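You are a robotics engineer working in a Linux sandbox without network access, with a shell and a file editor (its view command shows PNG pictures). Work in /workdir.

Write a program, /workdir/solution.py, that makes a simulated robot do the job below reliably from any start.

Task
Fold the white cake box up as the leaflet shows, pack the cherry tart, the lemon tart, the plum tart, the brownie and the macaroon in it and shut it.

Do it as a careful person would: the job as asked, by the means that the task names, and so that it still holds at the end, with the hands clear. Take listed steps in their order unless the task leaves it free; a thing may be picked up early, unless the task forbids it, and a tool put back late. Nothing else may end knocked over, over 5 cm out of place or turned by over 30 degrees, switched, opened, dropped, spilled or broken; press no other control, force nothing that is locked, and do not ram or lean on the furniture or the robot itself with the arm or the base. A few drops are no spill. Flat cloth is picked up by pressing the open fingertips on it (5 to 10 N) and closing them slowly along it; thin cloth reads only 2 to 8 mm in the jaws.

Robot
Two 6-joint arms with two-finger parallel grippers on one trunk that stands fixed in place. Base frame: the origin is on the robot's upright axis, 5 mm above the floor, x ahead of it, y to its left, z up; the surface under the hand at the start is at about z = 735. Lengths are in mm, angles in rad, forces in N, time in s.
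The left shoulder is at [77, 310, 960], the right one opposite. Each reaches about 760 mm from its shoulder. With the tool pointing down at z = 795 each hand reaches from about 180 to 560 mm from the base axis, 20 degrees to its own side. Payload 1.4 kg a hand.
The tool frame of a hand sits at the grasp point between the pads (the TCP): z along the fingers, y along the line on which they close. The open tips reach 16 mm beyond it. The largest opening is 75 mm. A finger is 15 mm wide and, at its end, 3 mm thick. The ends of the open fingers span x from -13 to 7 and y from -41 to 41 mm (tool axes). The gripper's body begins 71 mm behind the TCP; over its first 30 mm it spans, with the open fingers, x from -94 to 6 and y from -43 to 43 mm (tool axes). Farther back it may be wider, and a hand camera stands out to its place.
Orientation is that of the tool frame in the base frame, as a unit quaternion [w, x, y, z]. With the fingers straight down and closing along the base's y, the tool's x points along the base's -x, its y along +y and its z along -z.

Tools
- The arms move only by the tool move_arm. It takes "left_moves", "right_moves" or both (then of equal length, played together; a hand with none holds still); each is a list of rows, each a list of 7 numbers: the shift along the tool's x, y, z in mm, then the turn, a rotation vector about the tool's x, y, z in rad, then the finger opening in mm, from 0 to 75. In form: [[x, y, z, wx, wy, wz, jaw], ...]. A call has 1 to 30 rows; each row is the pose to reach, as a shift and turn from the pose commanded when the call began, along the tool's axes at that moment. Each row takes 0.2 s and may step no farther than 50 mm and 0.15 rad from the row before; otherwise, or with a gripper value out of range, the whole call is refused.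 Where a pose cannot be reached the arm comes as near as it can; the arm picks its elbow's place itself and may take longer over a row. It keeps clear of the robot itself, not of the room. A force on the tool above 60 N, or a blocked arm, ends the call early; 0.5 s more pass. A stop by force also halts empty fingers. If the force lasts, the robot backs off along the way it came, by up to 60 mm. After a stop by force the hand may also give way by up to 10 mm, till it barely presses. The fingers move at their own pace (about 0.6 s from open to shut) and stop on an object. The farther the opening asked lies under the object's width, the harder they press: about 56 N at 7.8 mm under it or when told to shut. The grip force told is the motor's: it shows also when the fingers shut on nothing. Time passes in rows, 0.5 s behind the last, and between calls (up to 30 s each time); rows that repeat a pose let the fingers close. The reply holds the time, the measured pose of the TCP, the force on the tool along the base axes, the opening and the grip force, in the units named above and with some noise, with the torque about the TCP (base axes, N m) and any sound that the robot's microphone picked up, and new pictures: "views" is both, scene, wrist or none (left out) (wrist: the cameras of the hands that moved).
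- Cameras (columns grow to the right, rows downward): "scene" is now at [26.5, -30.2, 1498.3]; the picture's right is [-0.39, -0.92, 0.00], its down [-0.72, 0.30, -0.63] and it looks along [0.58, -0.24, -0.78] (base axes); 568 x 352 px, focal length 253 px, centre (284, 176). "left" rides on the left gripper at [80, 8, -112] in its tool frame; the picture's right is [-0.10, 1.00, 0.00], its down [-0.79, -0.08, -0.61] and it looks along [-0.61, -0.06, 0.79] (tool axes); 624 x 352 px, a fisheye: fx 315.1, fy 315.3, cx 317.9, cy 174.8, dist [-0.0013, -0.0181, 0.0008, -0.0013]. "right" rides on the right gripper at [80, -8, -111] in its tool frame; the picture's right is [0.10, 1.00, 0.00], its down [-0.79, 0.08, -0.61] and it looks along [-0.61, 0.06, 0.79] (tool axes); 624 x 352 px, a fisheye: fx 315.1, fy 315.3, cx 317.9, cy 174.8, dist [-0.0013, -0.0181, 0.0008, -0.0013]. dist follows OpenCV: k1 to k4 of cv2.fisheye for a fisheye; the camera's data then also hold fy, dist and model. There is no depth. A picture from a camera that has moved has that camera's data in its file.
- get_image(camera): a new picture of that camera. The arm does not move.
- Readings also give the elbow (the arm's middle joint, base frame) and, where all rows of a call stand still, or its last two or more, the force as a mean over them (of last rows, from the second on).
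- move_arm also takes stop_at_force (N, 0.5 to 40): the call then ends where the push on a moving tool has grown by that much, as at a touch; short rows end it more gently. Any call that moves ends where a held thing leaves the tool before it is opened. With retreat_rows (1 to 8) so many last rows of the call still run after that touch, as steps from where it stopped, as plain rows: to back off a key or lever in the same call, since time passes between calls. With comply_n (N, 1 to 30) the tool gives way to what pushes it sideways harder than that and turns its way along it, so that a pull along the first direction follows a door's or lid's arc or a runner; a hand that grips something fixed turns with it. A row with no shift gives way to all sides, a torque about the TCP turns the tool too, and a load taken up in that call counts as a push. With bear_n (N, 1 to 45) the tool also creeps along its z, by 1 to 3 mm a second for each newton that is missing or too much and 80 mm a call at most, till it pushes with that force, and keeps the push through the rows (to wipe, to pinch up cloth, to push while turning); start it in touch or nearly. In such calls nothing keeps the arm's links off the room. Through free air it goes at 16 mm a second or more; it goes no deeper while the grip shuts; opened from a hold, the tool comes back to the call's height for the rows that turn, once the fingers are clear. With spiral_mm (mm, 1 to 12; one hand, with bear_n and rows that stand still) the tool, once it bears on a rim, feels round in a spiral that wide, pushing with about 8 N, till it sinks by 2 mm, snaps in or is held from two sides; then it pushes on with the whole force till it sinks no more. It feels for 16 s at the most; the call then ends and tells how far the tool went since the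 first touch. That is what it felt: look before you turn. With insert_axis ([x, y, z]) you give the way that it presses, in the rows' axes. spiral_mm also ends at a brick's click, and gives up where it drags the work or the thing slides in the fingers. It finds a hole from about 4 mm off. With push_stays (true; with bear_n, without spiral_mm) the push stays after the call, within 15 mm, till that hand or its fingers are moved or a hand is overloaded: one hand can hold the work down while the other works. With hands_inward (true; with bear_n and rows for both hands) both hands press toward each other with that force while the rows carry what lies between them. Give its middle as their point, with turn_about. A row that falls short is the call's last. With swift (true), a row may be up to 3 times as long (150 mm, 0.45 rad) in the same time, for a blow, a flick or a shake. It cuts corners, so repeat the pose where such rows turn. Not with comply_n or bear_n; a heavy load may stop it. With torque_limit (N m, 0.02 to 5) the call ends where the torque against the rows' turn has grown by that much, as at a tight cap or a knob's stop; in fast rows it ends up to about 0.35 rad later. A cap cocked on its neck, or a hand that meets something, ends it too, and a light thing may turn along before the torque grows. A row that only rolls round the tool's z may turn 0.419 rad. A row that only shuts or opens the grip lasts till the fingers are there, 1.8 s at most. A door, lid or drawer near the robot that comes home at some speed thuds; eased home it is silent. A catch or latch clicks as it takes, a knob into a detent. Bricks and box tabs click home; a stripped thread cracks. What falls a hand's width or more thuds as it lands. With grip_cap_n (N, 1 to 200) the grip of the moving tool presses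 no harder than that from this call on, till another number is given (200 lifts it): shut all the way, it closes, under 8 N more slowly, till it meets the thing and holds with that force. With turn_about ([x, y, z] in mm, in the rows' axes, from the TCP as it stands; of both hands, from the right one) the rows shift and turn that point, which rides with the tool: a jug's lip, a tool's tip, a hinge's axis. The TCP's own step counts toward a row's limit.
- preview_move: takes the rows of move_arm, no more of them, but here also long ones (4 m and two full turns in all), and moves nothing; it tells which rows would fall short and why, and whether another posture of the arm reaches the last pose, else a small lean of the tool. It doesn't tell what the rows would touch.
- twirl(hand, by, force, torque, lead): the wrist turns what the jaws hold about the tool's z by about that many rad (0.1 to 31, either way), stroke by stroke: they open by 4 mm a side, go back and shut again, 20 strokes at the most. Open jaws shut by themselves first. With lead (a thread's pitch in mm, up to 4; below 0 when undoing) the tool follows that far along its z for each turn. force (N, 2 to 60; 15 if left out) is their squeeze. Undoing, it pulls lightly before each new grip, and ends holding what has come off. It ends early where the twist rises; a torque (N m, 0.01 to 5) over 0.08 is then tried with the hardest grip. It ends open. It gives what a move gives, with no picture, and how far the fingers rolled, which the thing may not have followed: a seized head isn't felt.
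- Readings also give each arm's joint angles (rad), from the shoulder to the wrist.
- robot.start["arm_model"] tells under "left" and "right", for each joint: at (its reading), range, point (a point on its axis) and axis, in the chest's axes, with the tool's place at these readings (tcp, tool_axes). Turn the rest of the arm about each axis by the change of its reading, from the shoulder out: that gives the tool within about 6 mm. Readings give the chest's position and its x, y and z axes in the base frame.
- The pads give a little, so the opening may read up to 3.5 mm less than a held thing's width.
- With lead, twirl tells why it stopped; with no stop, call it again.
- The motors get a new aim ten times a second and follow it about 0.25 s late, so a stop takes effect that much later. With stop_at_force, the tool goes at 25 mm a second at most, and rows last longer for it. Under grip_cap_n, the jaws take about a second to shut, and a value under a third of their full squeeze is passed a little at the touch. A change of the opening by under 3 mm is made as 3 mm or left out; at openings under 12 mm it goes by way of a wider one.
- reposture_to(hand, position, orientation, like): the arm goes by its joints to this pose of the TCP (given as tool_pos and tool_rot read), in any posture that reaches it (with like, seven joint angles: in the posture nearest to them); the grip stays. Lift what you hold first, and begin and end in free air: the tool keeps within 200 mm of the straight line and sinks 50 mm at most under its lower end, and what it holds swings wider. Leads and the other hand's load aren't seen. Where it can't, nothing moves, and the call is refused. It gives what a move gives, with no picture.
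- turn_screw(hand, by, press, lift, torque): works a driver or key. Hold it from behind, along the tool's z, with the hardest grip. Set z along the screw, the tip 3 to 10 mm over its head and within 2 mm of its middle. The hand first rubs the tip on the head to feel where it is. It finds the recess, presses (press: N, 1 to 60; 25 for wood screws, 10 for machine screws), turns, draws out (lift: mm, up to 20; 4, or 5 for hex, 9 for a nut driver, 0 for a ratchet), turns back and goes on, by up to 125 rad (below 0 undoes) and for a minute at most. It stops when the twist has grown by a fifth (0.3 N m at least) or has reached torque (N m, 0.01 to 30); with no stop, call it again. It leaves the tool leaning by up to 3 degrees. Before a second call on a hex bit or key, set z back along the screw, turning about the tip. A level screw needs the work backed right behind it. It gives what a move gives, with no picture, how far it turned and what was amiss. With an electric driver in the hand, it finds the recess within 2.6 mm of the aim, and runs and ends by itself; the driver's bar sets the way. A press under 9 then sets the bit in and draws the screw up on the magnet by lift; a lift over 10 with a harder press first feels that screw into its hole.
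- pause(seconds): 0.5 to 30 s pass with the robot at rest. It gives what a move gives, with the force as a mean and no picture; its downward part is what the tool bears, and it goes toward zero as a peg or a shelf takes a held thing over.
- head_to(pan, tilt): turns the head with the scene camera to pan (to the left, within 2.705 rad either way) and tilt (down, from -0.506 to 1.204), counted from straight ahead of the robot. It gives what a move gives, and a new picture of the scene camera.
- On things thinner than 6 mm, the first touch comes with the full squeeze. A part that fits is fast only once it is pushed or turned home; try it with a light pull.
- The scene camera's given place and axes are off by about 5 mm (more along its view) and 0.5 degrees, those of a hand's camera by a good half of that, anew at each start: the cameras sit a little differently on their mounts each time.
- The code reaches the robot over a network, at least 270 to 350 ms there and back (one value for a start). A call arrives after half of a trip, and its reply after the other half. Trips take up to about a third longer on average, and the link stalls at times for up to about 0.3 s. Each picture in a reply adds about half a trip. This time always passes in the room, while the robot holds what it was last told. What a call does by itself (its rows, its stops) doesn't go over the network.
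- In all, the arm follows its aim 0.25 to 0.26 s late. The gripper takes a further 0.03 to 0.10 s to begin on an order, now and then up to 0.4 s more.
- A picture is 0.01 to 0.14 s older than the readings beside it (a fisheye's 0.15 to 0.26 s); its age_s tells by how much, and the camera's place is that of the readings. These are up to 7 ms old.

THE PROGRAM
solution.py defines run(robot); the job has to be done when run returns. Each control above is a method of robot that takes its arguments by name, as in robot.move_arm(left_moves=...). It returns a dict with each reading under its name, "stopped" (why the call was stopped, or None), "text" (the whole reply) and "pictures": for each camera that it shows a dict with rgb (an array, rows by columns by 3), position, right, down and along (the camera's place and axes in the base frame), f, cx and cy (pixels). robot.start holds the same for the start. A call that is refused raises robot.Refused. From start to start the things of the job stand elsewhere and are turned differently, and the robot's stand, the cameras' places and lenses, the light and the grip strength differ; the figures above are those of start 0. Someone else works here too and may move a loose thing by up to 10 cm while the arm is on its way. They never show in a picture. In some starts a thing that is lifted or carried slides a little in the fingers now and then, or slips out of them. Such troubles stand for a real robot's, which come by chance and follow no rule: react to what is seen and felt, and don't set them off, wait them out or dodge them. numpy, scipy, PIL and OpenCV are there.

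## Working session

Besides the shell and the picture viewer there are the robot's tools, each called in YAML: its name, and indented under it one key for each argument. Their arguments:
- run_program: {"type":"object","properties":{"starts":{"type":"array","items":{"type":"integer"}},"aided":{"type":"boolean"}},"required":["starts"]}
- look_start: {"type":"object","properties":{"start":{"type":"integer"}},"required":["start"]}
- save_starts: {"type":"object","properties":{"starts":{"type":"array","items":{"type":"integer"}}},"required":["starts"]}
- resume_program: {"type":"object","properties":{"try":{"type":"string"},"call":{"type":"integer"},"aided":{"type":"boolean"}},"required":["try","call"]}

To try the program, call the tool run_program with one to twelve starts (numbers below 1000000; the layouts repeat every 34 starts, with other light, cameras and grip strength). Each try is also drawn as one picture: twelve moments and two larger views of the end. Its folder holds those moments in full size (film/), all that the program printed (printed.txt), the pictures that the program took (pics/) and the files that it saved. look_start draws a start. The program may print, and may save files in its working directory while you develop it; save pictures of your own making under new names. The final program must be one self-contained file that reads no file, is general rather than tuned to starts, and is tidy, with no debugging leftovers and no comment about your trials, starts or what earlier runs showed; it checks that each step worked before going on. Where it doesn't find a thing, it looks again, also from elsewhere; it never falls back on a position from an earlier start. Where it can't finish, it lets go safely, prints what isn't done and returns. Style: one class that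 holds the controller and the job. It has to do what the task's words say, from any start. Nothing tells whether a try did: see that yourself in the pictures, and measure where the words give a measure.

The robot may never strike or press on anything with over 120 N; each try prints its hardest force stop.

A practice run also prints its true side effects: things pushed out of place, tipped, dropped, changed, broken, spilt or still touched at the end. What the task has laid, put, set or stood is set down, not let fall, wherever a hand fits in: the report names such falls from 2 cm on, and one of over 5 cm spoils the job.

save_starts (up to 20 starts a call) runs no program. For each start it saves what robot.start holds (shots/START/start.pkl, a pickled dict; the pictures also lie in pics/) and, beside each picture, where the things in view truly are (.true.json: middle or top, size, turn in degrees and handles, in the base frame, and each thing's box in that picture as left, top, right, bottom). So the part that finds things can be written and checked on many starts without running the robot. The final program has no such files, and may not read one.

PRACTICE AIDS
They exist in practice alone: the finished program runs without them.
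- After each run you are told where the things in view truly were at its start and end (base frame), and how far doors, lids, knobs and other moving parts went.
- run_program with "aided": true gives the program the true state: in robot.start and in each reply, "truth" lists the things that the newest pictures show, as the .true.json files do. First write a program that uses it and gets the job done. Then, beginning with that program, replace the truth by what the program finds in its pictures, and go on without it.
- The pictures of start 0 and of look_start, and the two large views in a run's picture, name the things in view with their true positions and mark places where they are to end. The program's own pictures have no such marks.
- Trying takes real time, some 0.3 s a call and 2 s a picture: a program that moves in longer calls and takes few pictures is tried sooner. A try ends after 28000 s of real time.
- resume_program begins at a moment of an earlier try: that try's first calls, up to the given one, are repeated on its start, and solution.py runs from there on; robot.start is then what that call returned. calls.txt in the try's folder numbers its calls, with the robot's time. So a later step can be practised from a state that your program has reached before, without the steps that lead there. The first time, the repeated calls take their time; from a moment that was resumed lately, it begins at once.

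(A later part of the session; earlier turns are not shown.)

```bash
cd /workdir; python3 - <<'E'
import re
def sub(p,a,b,n=1):
    s=open(p).read(); assert a in s,(p,a); open(p,'w').write(s.replace(a,b) if n==0 else s.replace(a,b,n))
sub('dev/p0_head.py',"EW, PZ = .8, 30\n","")
sub('dev/p6_pack.py',"EW *",".8 *"); sub('dev/p6_pack.py',"/ PZ","/ 30")
sub('dev/p0_head.py',"BOARD = 12.\n",'''
# The thickness of their board, the height at which they are carried, and places (u, v) for them in the box.
BOARD, CARRY = 12., 62.
BERTHS = [(-54, 47), (-54, -35), (0, 6), (54, 47), (54, -35), (0, 47), (0, -35), (-54, 6), (54, 6)]
''')
sub('dev/p0_head.py',"# A stroke presses",'''# How a hand holds a pastry: the place of its foot, the way the fingers point and how far they lean.
Grasp = namedtuple('Grasp', 'x y z heading pitch')

# A stroke presses''')
sub('dev/p0_head.py',"""# A step of the job: plan() gives the room that it has and how the hands stand, and do() takes the latter.
Step = namedtuple('Step', 'what plan do')""","""# A step of the job and the creases that it bends: plan() gives its room and how the hands stand, do() takes the latter.
Step = namedtuple('Step', 'what creases plan do')""")
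sub('dev/p1_arm.py',"        self.clicks = 0\n        self.white, self.pastries = {}, {}\n","        self.board = np.zeros(GRID.shape[:2], bool)\n        self.white, self.loose, self.packed = {}, {}, {}\n        self.clicks = self.failures = 0\n")
sub('dev/p1_arm.py','''    @staticmethod
    def roomiest(options, room):
        """The first option with ample room, else the one with the most: its room and itself."""
        best = (-1000., None)
        for option in options:
            best = max(best, (room(option), option), key=lambda item: item[0])
            if best[0] >= AMPLE:
                break
        return best

    def obstacles(self, box=True):
        points = np.vstack([np.zeros((0, 3)), *self.scenery.values(), *([self.box_points()] if box else [])])
        return points[points[:, 2] > self.x[2] + 6]
''','''    def roomiest(self, options, room):
        """The first option with ample room (a later one after failures), else the one with the most: its room and itself."""
        best, ample = (-1000., None), 0
        for option in options:
            own = room(option)
            if own > min(best[0], AMPLE):
                best = (own, option)
            ample += own > AMPLE
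            if ample > self.failures:
                break
        return best

    def obstacles(self, box=True):
        points = np.vstack([np.zeros((0, 3)), *self.scenery.values(), *([self.box_points(), self.contents()] if box else [])])
        return points[points[:, 2] > self.x[2] + 6]
''')
sub('dev/p3_survey.py',"            self.see(reply)\n        self.calibrated","            self.see(reply)\n            self.learn_white(self.views({hand: reply['pictures'][hand]})[0])\n        self.calibrated")
sub('dev/p3_survey.py',"        self.table, self.free = depth(top), depth(~board & ~standing & (GRID[..., 0] > 130))","        self.board, self.table, self.free = board, depth(top), depth(~board & ~standing & (GRID[..., 0] > 130))")
sub('dev/p3_survey.py',"                self.map_table(views[0])\n                return","                self.map_table(views[0])\n                self.learn_white(views[0])\n                self.find_pastries(views[0])\n                return")
sub('dev/p5_plan.py',"""        points, best = self.obstacles(box=False), (1, None)
""","""        points, best = self.obstacles(box=False), (1, None)
        own = self.box_points()
        at_first = np.vstack([points, own[own[:, 2] > self.x[2] + 75], self.contents()])
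""")
sub('dev/p5_plan.py',"[self.pinching((name, stance), path[0], 70, 44)], points) > 3","[self.pinching((name, stance), path[0], z, 44) for z in (18, 70)], at_first) > 3")
s=open('dev/p6_pack.py').read()
s+='''
    def contents(self):
        """Points all over the pastries that are in the box."""
        return apply(self.box(), np.vstack([np.zeros((0, 3)), *self.packed.values()]))

    @staticmethod
    def pastry_points(kind, place):
        return apply(pose(about(UP, place[3]), place[:3]), filled(PASTRIES[kind].body))

    def in_box(self, places):
        return np.all(np.abs((places[..., :2] - self.x[:2]) @ self.box()[:2, :2]) < PANELS['floor'][3][1], -1)

    def note_pastry(self, kind, place):
        self.loose.pop(kind, None)
        if self.in_box(place):
            self.packed[kind] = apply(inverse(self.box()), self.pastry_points(kind, place))
        else:
            self.loose[kind] = place

    def find_pastries(self, view):
        """Looks all over the table for the pastries that are not yet known to be in the box."""
        level = self.x[2] + np.where(self.in_box(GRID), CARD, BOARD * self.board)
        places, self.loose = np.dstack([GRID, level, 0 * level])[self.table > 0], {}
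        for kind in PASTRIES:
            if kind not in self.packed:
                taken = np.vstack([self.contents(), *(self.pastry_points(*item) for item in self.loose.items())])
                merit, place = self.spot(view, kind, places[cdist(places[:, :2], taken[::3, :2]).min(1, initial=99) > 12])
                if merit > .17:
                    self.note_pastry(kind, place)

    def find_near(self, hand, reply, kind, place):
        """Finds a pastry exactly in a hand's picture, close to where it should be."""
        places = np.array([[dx, dy, 0, 0] for dx, dy in product(range(-36, 37, 4), repeat=2)]) + place
        merit, found = self.spot(self.views({hand: reply['pictures'][hand]})[0], kind, places)
        if merit < .3 or np.linalg.norm(found[:2] - place[:2]) > 25:
            raise Trouble(f'the {kind} is not where it was')
        self.note_pastry(kind, found)

    # ------------------------------------------------------------------ packing

    @staticmethod
    def gripping(grasp, height=0., jaw=0.):
        R = about(UP, grasp.heading) @ about([0, 1, 0], -grasp.pitch) @ np.diag([-1., 1, -1])
        return Way(pose(R, grasp[:3] + (11 + grasp.pitch / 12 + height) * UP) @ pose(p=5 * UP - TIP), float(jaw))

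    def carrying(self, start, end):
        """Waypoints that take a held pastry up from one grasp and across to above another."""
        return [self.gripping(Grasp(*grasp)._replace(z=self.x[2] + CARRY)) for grasp in np.linspace(start, end, 7)]

    @staticmethod
    def grasps(hand, place, pitch, step):
        """Grasps at a place (x, y, z, yaw), a step apart in heading; those that point away from the shoulder first."""
        out = place[:3] - apply(MIRROR[hand], AXIS_POINTS[0])
        natural = np.degrees(np.arctan2(out[1], out[0]))
        turns = np.arange(-180, 180, step) + (place[3] - natural) % step
        return [Grasp(*place[:3], natural + turn, pitch) for turn in sorted(turns, key=abs) if abs(turn) < 110]

    def grasp_room(self, hand, grasp, jaw, points):
        """The room for a hand at a pastry, where little has to do."""
        ways = [self.gripping(grasp, height, jaw) for height in (0, 25, 55)]
        return 2.5 * min(self.room(hand, ways, points), apply(ways[0].pose, np.vstack(BODY))[:, 2].min() - self.x[2])

    def pack_stances(self, kind):
        """The hand, its grasp of a pastry where that lies, and its grasp where it sets it down in the box."""
        if kind not in self.loose:
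            return AMPLE, None
        place, box, chosen = self.loose[kind], self.box(), {}
        board = np.insert(GRID[self.board & (np.linalg.norm(GRID - place[:2], axis=2) > 60)][::5], 2, self.x[2] + BOARD, 1)
        points = np.vstack([self.scenery['standing'], self.box_points(), self.contents(), board,
                            *(self.pastry_points(*item) for item in self.loose.items() if item[0] != kind)])
        points = points[points[:, 2] > self.x[2] + 6]
        berths = apply(box, np.insert(np.array(BERTHS, float), 2, CARD, 1))
        berths = berths[cdist(berths[:, :2], self.contents()[:, :2]).min(1, initial=99) > 29]

        def room(option):
            hand, pitch = option
            least, start = self.roomiest(self.grasps(hand, place, pitch, 90 if kind == 'brownie' else 15),
                                         lambda grasp: self.grasp_room(hand, grasp, PASTRIES[kind].width + 24, points))
            if least < 0:
                return least

            def end_room(end):
                own = self.grasp_room(hand, end, PASTRIES[kind].width + 12, points)
                return own if own < 0 else min(own, 2.5 * self.room(hand, self.carrying(start, end), points))

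            own, end = self.roomiest((grasp for berth in berths[:len(PASTRIES) - len(self.packed)] for grasp in self.grasps(
                hand, np.r_[berth, np.degrees(self.x[5])], min(pitch, 48), 30)), end_room)
            chosen[option] = (hand, start, end)
            return min(least, own)

        least, option = self.roomiest(product(HANDS, (25, 35, 15, 44, 5, 52, 59)), room)
        return least, chosen.get(option)

    def take(self, kind):
        """Looks at a pastry from ever closer and grips it. Returns the hand and the grasps, as pack_stances does."""
        for height in (50, 30, 30, 30, 30):
            room, choice = self.pack_stances(kind)
            if room < 0 or choice is None:
                raise Trouble(f'no hand gets at the {kind}')
            hand, start, _ = choice
            at = partial(self.gripping, start, jaw=PASTRIES[kind].width + 24)
            off = np.linalg.norm(gap(self.goal[hand].pose, at(30).pose) * [1, 1, 1, 40, 40, 40])
            if off < 12:
                self.move(**{hand: [at(30), at(0), at(0), at(0, jaw=0)]}, speed=80, hold=8, grip=2.5)
                if not -11 < self.reading[hand + '_gripper_width'] - PASTRIES[kind].width < 8:
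                    raise Trouble(f'the jaws did not close on the {kind}')
                return choice
            self.calibrate(hand)
            self.park(OTHER[hand])
            ways = [at(height)] if off < 45 else self.route(hand, at(height).pose, at(height).jaw)
            self.find_near(hand, self.move(**{hand: ways}, hold=2, views='wrist'), kind, self.loose[kind])
        raise Trouble(f'the {kind} keeps moving')

    def set_down(self, hand, kind, grasp):
        at = partial(self.gripping, grasp)
        self.move(**{hand: [self.carrying(grasp, grasp)[0], at(10), at(-2)._replace(speed=25)]}, speed=80, hold=1)
        jaw = PASTRIES[kind].width + 12
        return self.move(**{hand: [at(0, jaw)] * 6 + [at(40, jaw), at(52, 70)]}, speed=80, hold=2, views='wrist')

    def pack(self, kind, _):
        """Takes a pastry from wherever it lies now and sets it down in the box."""
        self.park(*HANDS)
        reply = self.call('get_image', camera='scene')
        self.see(reply)
        self.find_pastries(self.views(reply['pictures'])[0])
        if kind in self.loose:
            hand, start, end = self.take(kind)
            berth = apply(inverse(self.box()), end[:3])
            reply = self.move(**{hand: self.carrying(start, end)}, speed=110, hold=2, views='both')
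            if self.reading[hand + '_gripper_width'] < 18:
                raise Trouble(f'the {kind} slipped out of the jaws')
            try:
                self.see(reply)
                if np.linalg.norm(apply(self.box(), berth) - end[:3]) > 25:
                    raise Trouble('the box has moved')
            except Trouble:
                self.move(**{hand: self.carrying(end, start)}, speed=110)
                self.set_down(hand, kind, start)
                raise
            end = Grasp(*apply(self.box(), berth), *end[3:])
            self.find_near(hand, self.set_down(hand, kind, end), kind, np.array(end[:4]))
        if kind not in self.packed:
            raise Trouble(f'the {kind} is not to be seen')
'''
open('dev/p6_pack.py','w').write(s)
E
cat > dev/p7_shut.py <<'E'

    # ------------------------------------------------------------------ shutting

    def behind(self, stance, point, lean=60, force=(0, 0), finger=1):
        """The lower (1) or upper (-1) fingertip of a wide open hand at a point (out, up) from the back crease."""
        return self.fingertip(self.crease('back'), stance, point, -lean, 75, force, finger * 37.5)

    def before(self, stance, point, force=(0, 0)):
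        """The tip of a shut hand at a point (out, up) from the front crease."""
        return self.fingertip(self.crease('front'), stance, point, -45, 0, force)

    def lid_ways(self, stance):
        """The upper finger swings the lid over while the lower one comes to stand behind the box; follows it; leaves."""
        at = partial(self.behind, stance)
        arc = finer([(190, min(self.angle('back') + .8 * self.angle('lid') - 8, 62)), (170, 62), (80, 90)], 5)
        swing = [at(polar(*arc[0]) + [70, z], finger=-1) for z in (40, 0)] + [at(polar(*point), finger=-1) for point in arc]
        swing += [at((18, 8), force=(-1.5, 0)), at((2, 5), force=(-2, -1.5)), at((2, 2), force=(-2, -4))._replace(speed=30),
                  at((2, 2), force=(-2, -18))]
        return swing, [at((2, 2), lean, (-2, -18)) for lean in (55, 50, 45, 41)], [at((2, 2), 41), at((30, 80), 45), at((90, 130), 45)]

    def shut_stances(self):
        points, chosen = self.obstacles(box=False), {}

        def room(rear):
            swing, follow, leave = self.lid_ways(rear)
            least = self.room('right', [*swing[::3], follow[-1], leave[-1]], points)
            if least > 0:
                own, chosen[rear] = self.roomiest(self.stances(['left'], (0, 25, -25), (8, 0, 18, 28)), lambda front: self.room(
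                    'left', [self.before(front, point) for point in ((12, 24), (25, 130), (-40, 175), (-30, 43))], points, follow[-1]))
                least = min(least, own)
            return least

        least, rear = self.roomiest(self.stances(['right'], (0, 25, -25), (12, 0, 22)), room)
        return least, (chosen.get(rear), rear)

    def on_flap(self, distance, off=0.):
        """The point (out, up) from the front crease that lies off the flap's outer face, at a distance from its crease."""
        point = [0, PANELS['flap'][1][1] + distance, -off]
        return apply(inverse(self.crease('front')) @ self.box() @ self.panel_poses()['flap'], point)[1:]

    def is_shut(self):
        return self.angle('back') > 80 and self.angle('back') + self.angle('lid') > 177

    def shut(self, choice):
        """One hand swings the lid over and stops the box; the other tucks the flap in and presses the lid home."""
        front, rear = choice
        at = partial(self.before, front)
        if self.is_shut():
            return
        self.hover('right', lambda: self.lid_ways(rear)[0][0])
        self.hover('left', lambda: at((25, 60)))
        self.move(left=[at((12, 24)), at((2, 24))], speed=60, hold=1)
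        swing, follow, leave = self.lid_ways(rear)
        self.move(right=swing, speed=60, hold=2)
        self.loosen(back=(90, 2), lid=(max(46, self.angle('lid')), 6))
        self.see(self.move(left=[at((10, 26)), at((30, 70)), at((25, 130))], speed=80, hold=2, views='both'), 'lid', 'flap')
        self.move(left=[at(self.on_flap(20, 25) + [25, 0]), at(self.on_flap(18, 12)), at(self.on_flap(18)),
                        at((-10, 82), (-2, -1.2))], speed=60)
        for push in range(4):
            was = self.box()
            reply = self.move(left=[at((-15 - 2 * push, 66), (-3, -1.2))], speed=40, hold=3, views='both')
            self.loosen(8, 2, back=(86, 3), lid=(77, 4), flap=(82, 8))
            self.see(reply, 'lid', 'flap')
            if self.on_flap(LENGTH['flap'])[0] < -5 and np.linalg.norm(gap(was, self.box())) < 6:
                break
        else:
            raise Trouble('the flap did not bend in behind the front wall')
        self.move(left=[at((-15, 45), (-3, -1.5))], speed=50, hold=2)
        self.move(right=follow, speed=60, hold=2)
        self.move(left=[at((-4, 50)), at((5, 60)), at((0, 90)), at((-30, 90)), at((-30, 45)), at((-30, 43), (0, -4))], speed=60, hold=3)
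        self.move(left=[at((-30, 46)), at((20, 110))], speed=60)
        self.see(self.move(right=leave, left=[at((25, 110))], speed=60, hold=8, views='both'), 'back', 'lid')
        if not self.is_shut():
            raise Trouble('the lid does not stay down')
E
cat > dev/p8_job.py <<'E'

    # ------------------------------------------------------------------ the job

    def steps(self):
        def flap(what, name):
            return Step(what, [name], partial(self.flap_stance, name), partial(self.fold_flap, name))

        def ear(what, name):
            return Step(f'fold the {what} ear in', [PANELS[name][0], name], partial(self.ear_stances, name), partial(self.fold_ear, name))

        sides = [flap('fold the right side up', 'sideR'), flap('fold the left side up', 'sideL')]
        return [*sorted(sides, key=lambda step: -min(step.plan()[0], ENOUGH)),
                ear('right back', 'bearR'), ear('left back', 'bearL'), ear('right front', 'fearR'), ear('left front', 'fearL'),
                flap('crease the top of the front wall', 'top'), flap('fold the front wall up', 'front'),
                Step('roll the inner wall over', ['front', 'top', 'inner'], self.roll_stances, self.roll_over),
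                Step('lock the tabs', [], self.lock_stances, self.lock),
                flap('fold the right wing in', 'wingR'), flap('fold the left wing in', 'wingL'), flap('fold the flap in', 'flap'),
                Step('fold the back wall up', ['back'], self.raise_stances, self.raise_back),
                *(Step(f'pack the {kind}', [], partial(self.pack_stances, kind), partial(self.pack, kind)) for kind in PASTRIES),
                Step('shut the lid', ['back', 'lid', 'flap'], self.shut_stances, self.shut)]

    def let_go(self):
        """Takes both hands off the work and parks them."""
        for hand in sorted(HANDS, key=lambda each: np.linalg.norm(self.goal[each].push[:3])):
            try:
                self.lift_off(hand)
            except (Trouble, self.robot.Refused) as trouble:
                print(f'The {hand} hand could not be parked: {trouble}.')

    def look_again(self, creases):
        """After a failure: sets the arms' commands anew, which a stop may have shifted, and finds how the box is now."""
        for hand in HANDS:
            tool = self.forward(hand, self.aim[hand])[0]
            self.call('reposture_to', hand=hand, position=tool[:3, 3].tolist(), like=np.insert(self.aim[hand], 2, 0).tolist(),
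                      orientation=np.roll(Rotation.from_matrix(tool[:3, :3]).as_quat(), 1).tolist())
        hand = HANDS[self.failures % 2] if len(self.calibrated) > 1 else 'right'
        self.see(self.travel(hand, self.vantage(hand, self.x[:3], 290), 75., hold=2, views='both'), *creases)

    def attempt(self, steps):
        """Does the first of the steps, with further tries if it fails. Tells whether it is done."""
        for self.failures in range(4):
            try:
                if self.failures:
                    self.look_again(steps[0].creases)
                steps[0].do(self.make_room(steps))
                return True
            except (Trouble, self.robot.Refused) as trouble:
                self.failed(steps[0], trouble)
        return False

    def failed(self, step, trouble):
        print(f'A try to {step.what} failed: {trouble}.')
        self.let_go()

    def work(self):
        try:
            self.survey()
        except (Trouble, self.robot.Refused) as trouble:
            print(f'Nothing is done: {trouble}.')
        else:
            steps = self.steps()
            while steps and self.attempt(steps):
                steps.pop(0)
            print(f'Not done: {", ".join(step.what for step in steps)}.' if steps else 'The box is folded, packed and shut.')
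        self.let_go()
E
python3 - <<'E'
def sub(p,a,b):
    s=open(p).read(); assert a in s,(p,a); open(p,'w').write(s.replace(a,b,1))
sub('dev/dbg.py',"    def survey(s):","""    def failed(s,step,t):
        s.say('FAIL',str(t)[:110],[f'{f.name}:{f.lineno}' for f in traceback.extract_tb(t.__traceback__)][1:]); s.let_go()
    def note_pastry(s,kind,place):
        super().note_pastry(kind,place); t=s.truth.get(kind)
        if t and s.tt[kind]==s.ncall and not FAKE(s) and s.ncall>8:
            e=place-[*t['centre'][:2],t['foot_top_z'][0],t['yaw']]; e[3]=(e[3]+45)%90-45 if kind=='brownie' else 0
            if abs(e[:3]).max()>18 or traceback.extract_stack()[-2].name=='find_near': s.say('  ',kind,'in' if kind in s.packed else 'at',place[:2].round(),'err',e.round(),'tilt',t['tilt'])
    def find_near(s,hand,reply,kind,place):
        if FAKE(s): return s.note_pastry(kind,place)
        super().find_near(hand,reply,kind,place)
    def find_pastries(s,view):
        if not(FAKE(s) and s.ncall>4): super().find_pastries(view)
    def survey(s):""")
sub('dev/dbg.py',"            if 'inner' not in changed and s.angle('inner')>70: s.clicks=2\n","            if 'inner' not in changed and s.angle('inner')>70: s.clicks=2\n            if changed==('back','lid'): s.loosen(back=(88,1),lid=(93,1))\n            if changed==('lid','flap') and s.angle('lid')>70: s.loosen(flap=(90,1))\n")
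sub('dev/dbg.py',"k not in('table','free','scenery')","k not in('table','free','scenery','board')")
sub('dev/fake.py',"s.r[h+'_gripper_width']=r[6]","s.r[h+'_gripper_width']=max(r[6],40*(s.cap.get(h)==2.5))")
sub('dev/fake.py',"            assert len(rows)<=30;","            s.cap[h]=kw.get('grip_cap_n',s.cap.get(h))\n            assert len(rows)<=30;")
sub('dev/fake.py',"        s.n=n; n%=34","        s.n=n; n%=34; s.cap={}")
sub('dev/fake.py',"    class Refused","    get_image=head_to\n    class Refused")
E
dev/mk.sh; time W=600 dev/fk.sh 5 0; tail -14 /tmp/fk_5.txt; tail -14 /tmp/fk_0.txt
```

```text
== 5:  2 EXC error("OpenCV(4.12.0) /io/opencv/modules/imgproc/src/imgwarp.cpp:1713: error: (-215:Assertion failed) dst.cols < SHRT_MAX && dst.rows < SHRT_MAX && src.cols < SHRT_MAX && src.rows < SHRT_MAX in function 'remap'\n") ['work:1786', 'survey:1870', 'survey:938', 'find_pastries:1868', 'find_pastries:1539', 'spot:1500', 'sample:98']; 2 END t 4 cpu 2;
== 0:  2 EXC error("OpenCV(4.12.0) /io/opencv/modules/imgproc/src/imgwarp.cpp:1713: error: (-215:Assertion failed) dst.cols < SHRT_MAX && dst.rows < SHRT_MAX && src.cols < SHRT_MAX && src.rows < SHRT_MAX in function 'remap'\n") ['work:1786', 'survey:1870', 'survey:938', 'find_pastries:1868', 'find_pastries:1539', 'spot:1500', 'sample:98']; 2 END t 3 cpu 2;
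== start 5
  2 EXC error("OpenCV(4.12.0) /io/opencv/modules/imgproc/src/imgwarp.cpp:1713: error: (-215:Assertion failed) dst.cols < SHRT_MAX && dst.rows < SHRT_MAX && src.cols < SHRT_MAX && src.rows < SHRT_MAX in function 'remap'\n") ['work:1786', 'survey:1870', 'survey:938', 'find_pastries:1868', 'find_pastries:1539', 'spot:1500', 'sample:98']
  2 END t 4 cpu 2
== start 0
  2 EXC error("OpenCV(4.12.0) /io/opencv/modules/imgproc/src/imgwarp.cpp:1713: error: (-215:Assertion failed) dst.cols < SHRT_MAX && dst.rows < SHRT_MAX && src.cols < SHRT_MAX && src.rows < SHRT_MAX in function 'remap'\n") ['work:1786', 'survey:1870', 'survey:938', 'find_pastries:1868', 'find_pastries:1539', 'spot:1500', 'sample:98']
  2 END t 3 cpu 2
real	0m2.572s
user	0m4.855s
sys	0m0.176s
```

```bash
cd /workdir && wc -l dev/p*_*.py dev/dbg.py dev/fake.py && cat dev/p0_head.py
```

```text
   287 dev/p0_head.py
   298 dev/p1_arm.py
   269 dev/p2_see.py
    86 dev/p3_survey.py
   364 dev/p4_fold.py
   158 dev/p5_plan.py
   193 dev/p6_pack.py
    74 dev/p7_shut.py
    65 dev/p8_job.py
    94 dev/dbg.py
    49 dev/fake.py
  1937 total
"""Folds the cake box as its leaflet shows, packs the five pastries in it and shuts it.

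Lengths are in mm and poses are 4x4 matrices. The box frame has its origin on the table under the
middle of the box's floor, u towards the box's right side, v towards its back and z up.
"""
from collections import namedtuple
from functools import partial
from itertools import product

import cv2
import numpy as np
from scipy.spatial import ConvexHull
from scipy.spatial.distance import cdist
from scipy.spatial.transform import Rotation

HANDS = ('left', 'right')
OTHER = {'left': 'right', 'right': 'left'}
UP = np.array([0., 0., 1.])


def rotation(vector):
    return cv2.Rodrigues(np.asarray(vector, float))[0]


def rotvec(matrix):
    return Rotation.from_matrix(matrix).as_rotvec()


def unit(v):
    v = np.asarray(v, float)
    return v / (np.linalg.norm(v, axis=-1, keepdims=True) + 1e-12)


def about(axis, degrees):
    return rotation(unit(axis) * np.radians(degrees))


def pose(R=np.eye(3), p=(0, 0, 0)):
    M = np.eye(4)
    M[:3, :3], M[:3, 3] = R, p
    return M


def inverse(M):
    return pose(M[:3, :3].T, -M[:3, :3].T @ M[:3, 3])


def apply(M, points):
    return np.asarray(points, float) @ M[:3, :3].T + M[:3, 3]


def nudged(M, twist):
    """The pose shifted by twist[:3] and turned on the spot by twist[3:]."""
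    return pose(rotation(twist[3:]) @ M[:3, :3], M[:3, 3] + twist[:3])


def gap(A, B):
    """The twist that nudges pose A into pose B."""
    return np.r_[B[:3, 3] - A[:3, 3], rotvec(B[:3, :3] @ A[:3, :3].T)]


def inside(polygon, points):
    a = np.asarray(polygon, float)
    b = np.roll(a, -1, 0)
    x, y = points[:, 0, None], points[:, 1, None]
    cross = (b[:, 0] - a[:, 0]) * (y - a[:, 1]) / (b[:, 1] - a[:, 1] + 1e-12) + a[:, 0]
    return (((a[:, 1] > y) != (b[:, 1] > y)) & (x < cross)).sum(1) % 2 == 1


def project(picture, points):
    """Pixels of points that are given in the camera's own frame."""
    x, y, z = points[..., 0], points[..., 1], points[..., 2]
    if picture.get('model') == 'fisheye':
        r = np.hypot(x, y) + 1e-9
        angle = np.arctan2(r, z)
        scale = angle * np.polyval([*picture['dist'][::-1], 1], np.minimum(angle, 1.4) ** 2) / r
    else:
        scale = 1 / np.maximum(z, 1.)
    return np.stack([picture['cx'] + picture['f'] * scale * x,
                     picture['cy'] + picture.get('fy', picture['f']) * scale * y], -1)


def rays(picture, pixels):
    """Unit rays through pixels, in the camera's own frame."""
    pixels = np.asarray(pixels, float)
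    x = (pixels[..., 0] - picture['cx']) / picture['f']
    y = (pixels[..., 1] - picture['cy']) / picture.get('fy', picture['f'])
    if picture.get('model') != 'fisheye':
        return unit(np.stack([x, y, np.ones_like(x)], -1))
    angle = r = np.hypot(x, y) + 1e-9
    for _ in range(6):
        angle = r / np.polyval([*picture['dist'][::-1], 1], angle ** 2)
    return np.stack([np.sin(angle) * x / r, np.sin(angle) * y / r, np.cos(angle)], -1)


def sample(image, pixels):
    pixels = np.asarray(pixels, np.float32)
    return cv2.remap(image, pixels[..., 0], pixels[..., 1], cv2.INTER_LINEAR, borderMode=cv2.BORDER_REPLICATE)


def corners(low, high):
    return np.array([[x, y, z] for x in (low[0], high[0]) for y in (low[1], high[1]) for z in (low[2], high[2])], float)


def filled(vertices):
    """Points along the edges of a convex body."""
    pairs = np.unique(np.sort(ConvexHull(vertices).simplices[:, [[0, 1], [1, 2], [2, 0]]].reshape(-1, 2)), axis=0)
    return np.unique(np.vstack([np.linspace(a, b, int(np.linalg.norm(b - a) / 18) + 2) for a, b in vertices[pairs]]), axis=0)


def finer(path, parts):
    """The path with each leg cut into parts."""
    path = np.array(path, float)
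    return np.vstack([path[:1], *np.linspace(path[:-1], path[1:], parts + 1, axis=1)[:, 1:]])


def polar(radius, degrees):
    return radius * np.array([np.cos(np.radians(degrees)), np.sin(np.radians(degrees))])


def wrapped(radians):
    return (radians + np.pi) % (2 * np.pi) - np.pi


# A grid of places (x, y) on and around the table, CELL apart.
CELL = 4.
GRID = np.stack(np.meshgrid(np.arange(0, 1100, CELL), np.arange(-900, 760, CELL), indexing='ij'), -1)


def cells(points):
    """Column and row of places in the grid."""
    return (np.asarray(points)[..., 1::-1] - GRID[0, 0, ::-1]) / CELL


def disc(radius):
    return cv2.getStructuringElement(cv2.MORPH_ELLIPSE, (2 * radius + 1,) * 2)


def grown(mask, radius):
    return cv2.dilate(mask.astype(np.uint8), disc(radius)) > 0


def opened(mask, radius):
    return grown(~grown(~mask, radius), radius)


def depth(mask):
    """For each cell of the grid how far it lies inside the mask."""
    inner, outer = (cv2.distanceTransform(part.astype(np.uint8), cv2.DIST_L2, 5) for part in (mask, ~mask))
    return CELL * (inner - outer)


def largest_patch(mask):
    count, labels = cv2.connectedComponents(mask.astype(np.uint8))
    return mask & (labels == np.bincount(labels.ravel(), mask.ravel(), count).argmax())


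def convex(mask):
    if not mask.any():
        return mask
    return cv2.fillConvexPoly(mask.astype(np.uint8), cv2.convexHull(np.argwhere(mask)[:, ::-1].astype(np.int32)), 1) > 0


def blank_panels():
    """name: (parent, point on the crease, direction away from the crease, outline), on the flat blank."""
    def both(half):
        return half + [(-u, v) for u, v in half[::-1]]

    panels = {
        'floor': (None, None, None, both([(96.5, -86.5), (96.5, 86.5)])),
        'front': ('floor', (0, -86.5), (0, -1), both([(97.7, -127.7), (97.7, -86.5)])),
        'top': ('front', (0, -127.7), (0, -1), both([(93.7, -134.5), (93.7, -127.7)])),
        'inner': ('top', (0, -134.5), (0, -1), both([(37.5, -173.4), (37.5, -176.1), (72, -176.1), (72, -173.4),
                                                     (91.7, -173.4), (93, -134.5)])),
        'back': ('floor', (0, 86.5), (0, 1), both([(96.5, 86.5), (96.5, 127.5)])),
        'lid': ('back', (0, 127.5), (0, 1), both([(92.3, 127.5), (92.3, 290.5)])),
        'flap': ('lid', (0, 290.5), (0, 1), both([(86.2, 290.5), (75.2, 323.5)]))}
    for name, s in (('R', 1), ('L', -1)):
        def mirrored(points):
            return [(s * u, v) for u, v in points][::s]

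        panels['side' + name] = ('floor', (s * 96.5, 0), (s, 0), mirrored(
            [(96.5, -83.2), (137.5, -83.2), (137.5, 83.2), (96.5, 83.2)]))
        panels['fear' + name] = ('side' + name, (s * 117, -83.2), (0, -1), mirrored(
            [(99.8, -135.3), (124.3, -135.3), (135.4, -117.5), (135.4, -83.2), (99.8, -83.2)]))
        panels['bear' + name] = ('side' + name, (s * 117, 83.2), (0, 1), mirrored(
            [(99.5, 83.2), (135.4, 83.2), (135.4, 112.7), (124.3, 130.8), (99.5, 130.8)]))
        panels['wing' + name] = ('lid', (s * 92.3, 209), (s, 0), mirrored(
            [(92.3, 132), (102, 135.8), (111, 145.2), (118.3, 155.8), (124.8, 170), (124.8, 271), (92.3, 284)]))
    return panels


CARD = 3.
PANELS = blank_panels()
NAMES = list(PANELS)
LENGTH = {name: ((np.array(outline) - point) @ away).max() for name, (_, point, away, outline) in PANELS.items() if point}
LENGTH['inner'] = 39.
SLOTS = [[(s * 36.5, -77.6), (s * 72.8, -77.6), (s * 72.8, -81.4), (s * 36.5, -81.4)][::s] for s in (1, -1)]


def turned_body(*rings, sides=16):
    """Points round a body, from its rings (radius, height)."""
    return np.array([[*polar(radius, (k + .5) * 360 / sides), z] for radius, z in rings for k in range(sides)])


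# For each pastry its width, its body and the part of it that shows its own colour.
Pastry = namedtuple('Pastry', 'width body face')
TART = Pastry(46, turned_body((19, 0), (23, 20)), turned_body((17, 20)))
PASTRIES = {'cherry tart': TART, 'lemon tart': TART, 'plum tart': TART,
            'brownie': Pastry(40, *[turned_body((28, 0), (28, 24), sides=4)] * 2),
            'macaroon': Pastry(42, *[turned_body((20, 0), (21, 6), (18, 16), (10, 23), (1, 25))] * 2)}

# The thickness of their board, the height at which they are carried, and places (u, v) for them in the box.
BOARD, CARRY = 12., 62.
BERTHS = [(-54, 47), (-54, -35), (0, 6), (54, 47), (54, -35), (0, 47), (0, -35), (-54, 6), (54, 6)]

# Colours against the white card's, as logarithms of red to green, green to blue and brightness: means and spreads.
COLOURS = {'cherry tart': ((1.1, 0, -1.2), (.3, .27, .35)),
           'lemon tart': ((.19, 1.2, -.5), (.06, .27, .35)),
           'plum tart': ((.48, -.4, -1.1), (.15, .25, .35)),
           'brownie': ((.25, .1, -1.15), (.05, .06, .35)),
           'macaroon': ((.13, .24, -.1), (.045, .05, .3)),
           'crust': ((.23, .48, -.4), (.05, .1, .35)),
           'board': ((.29, .33, -.75), (.055, .09, .35)),
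           'table': ((-.25, .1, -.7), (.12, .08, .45)),
           'grey': ((0, 0, -.5), (.04, .05, .7))}
IN_GLARE = {'cherry tart': ('plum tart', 'brownie'), 'plum tart': ('brownie',), 'lemon tart': ('macaroon',)}

# The right arm at zero angles, from the chest; the left one is its mirror image.
AXIS_POINTS = np.array([[60, -300, 0], [80, -300, 0], [80, -300, 264], [20, -300, 509], [20, -300, 583],
                        [20, -300, 583]], float)
AXES = np.array([[0, 0, 1], [0, 1, 0], [0, 1, 0], [0, 1, 0], [1, 0, 0], [0, 1, 0]], float)
TOOL = pose(about([1, 0, 0], -90), [64, -133.7, 583])
MIRROR = {'right': np.eye(4), 'left': np.diag([1., -1, 1, 1])}
SPAN = np.array([[-2.58, -1.53, .3, -1.535, .04, -2.055], [3.01, 2.05, 3.05, 1.535, 3.1, 2.055]])
STIFFNESS = np.array([68, 68, 68, 8.5, 8.5, 8.5]) * 1000
MOST_GIVE = .35
JOINT_LAG = np.array([.005, .011, .010, .008, .008, .008])

# In the tool frame: one finger with the jaws shut, the rest of the hand, and the end of the fingers.
FINGER = np.array([[6.5, 0, 16], [6.5, 2.5, 16], [-5.5, 0, 16], [-5.5, 2.5, 16], [7, 0, -66], [7, 25, -66],
                   [7, 25, -50], [7, 8, -12], [-56, 0, -36], [-56, 20, -40], [-94, 0, -55], [-94, 25, -55]], float)
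BODY = [corners((-94, -45, -100), (7, 45, -62)), corners((-78, -34, -190), (-10, 34, -100)),
        corners((-10, -22, -126), (95, 22, -98))]
FILLED = [filled(part) for part in [FINGER] + BODY]
TIP = np.array([.5, 0, 16])

# A waypoint: true pose, jaw opening, the push to exert there (force and moment) and speed in mm a second.
Way = namedtuple('Way', 'pose jaw push speed', defaults=(None, np.zeros(6), None))

# How a hand stands to a crease: which way round, where along it, and how far it leans to its camera's side.
Stance = namedtuple('Stance', 'hand flip along pitch')

# How a hand presses on the card: where in the box frame, with what heading, and how far it leans to its camera's side.
Hold = namedtuple('Hold', 'hand u v heading pitch')

# How a hand holds a pastry: the place of its foot, the way the fingers point and how far they lean.
Grasp = namedtuple('Grasp', 'x y z heading pitch')

# A stroke presses this hard (N) and rolls this far. A crease keeps the share SET of what it was bent beyond
# FLEX. A flap counts as flat below FLAT, and its edge slides on a finger beyond STEEP (degrees).
PRESS, TILT, SET, FLEX, FLAT, STEEP = 24., 32., .62, 14., 8., 96.

# For each kind of flap the angle to bend it to, and the angle at which it has to rest afterwards.
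FOLDS = {'side': (163, 77), 'top': (150, 66), 'front': (84, 26), 'wing': (158, 80), 'flap': (112, 48)}

# Room to spare for a hand: no more than AMPLE is looked for, and with less than ENOUGH the box is moved.
AMPLE, ENOUGH = 20., 4.

# Where the hands wait, and the place of the box (x, y, yaw) at which both arms reach best round it.
PARKED = {hand: Way(pose(np.diag([-1., 1, -1]), [250, y, 1000]), 75.) for hand, y in zip(HANDS, (480, -480))}
WORKPLACE = np.array([415, -75, np.radians(185)])

# A step of the job and the creases that it bends: plan() gives its room and how the hands stand, do() takes the latter.
Step = namedtuple('Step', 'what creases plan do')

# Layout of the filter's state: the box's pose, each arm's joint offsets and remaining pose error,
# the scene camera's pose error and the angles of the creases (degrees).
BOX, PLACE = slice(0, 6), [0, 1, 5]
OFFSETS = {'left': slice(6, 12), 'right': slice(18, 24)}
SLACK = {'left': slice(12, 18), 'right': slice(24, 30), 'scene': slice(30, 36)}
CREASE = {name: 35 + i for i, name in enumerate(NAMES) if i}
SLACK_SD = np.array([1.5, 1.5, 1.5, .006, .006, .006])


class Trouble(Exception):
    """A step that could not be done."""
```

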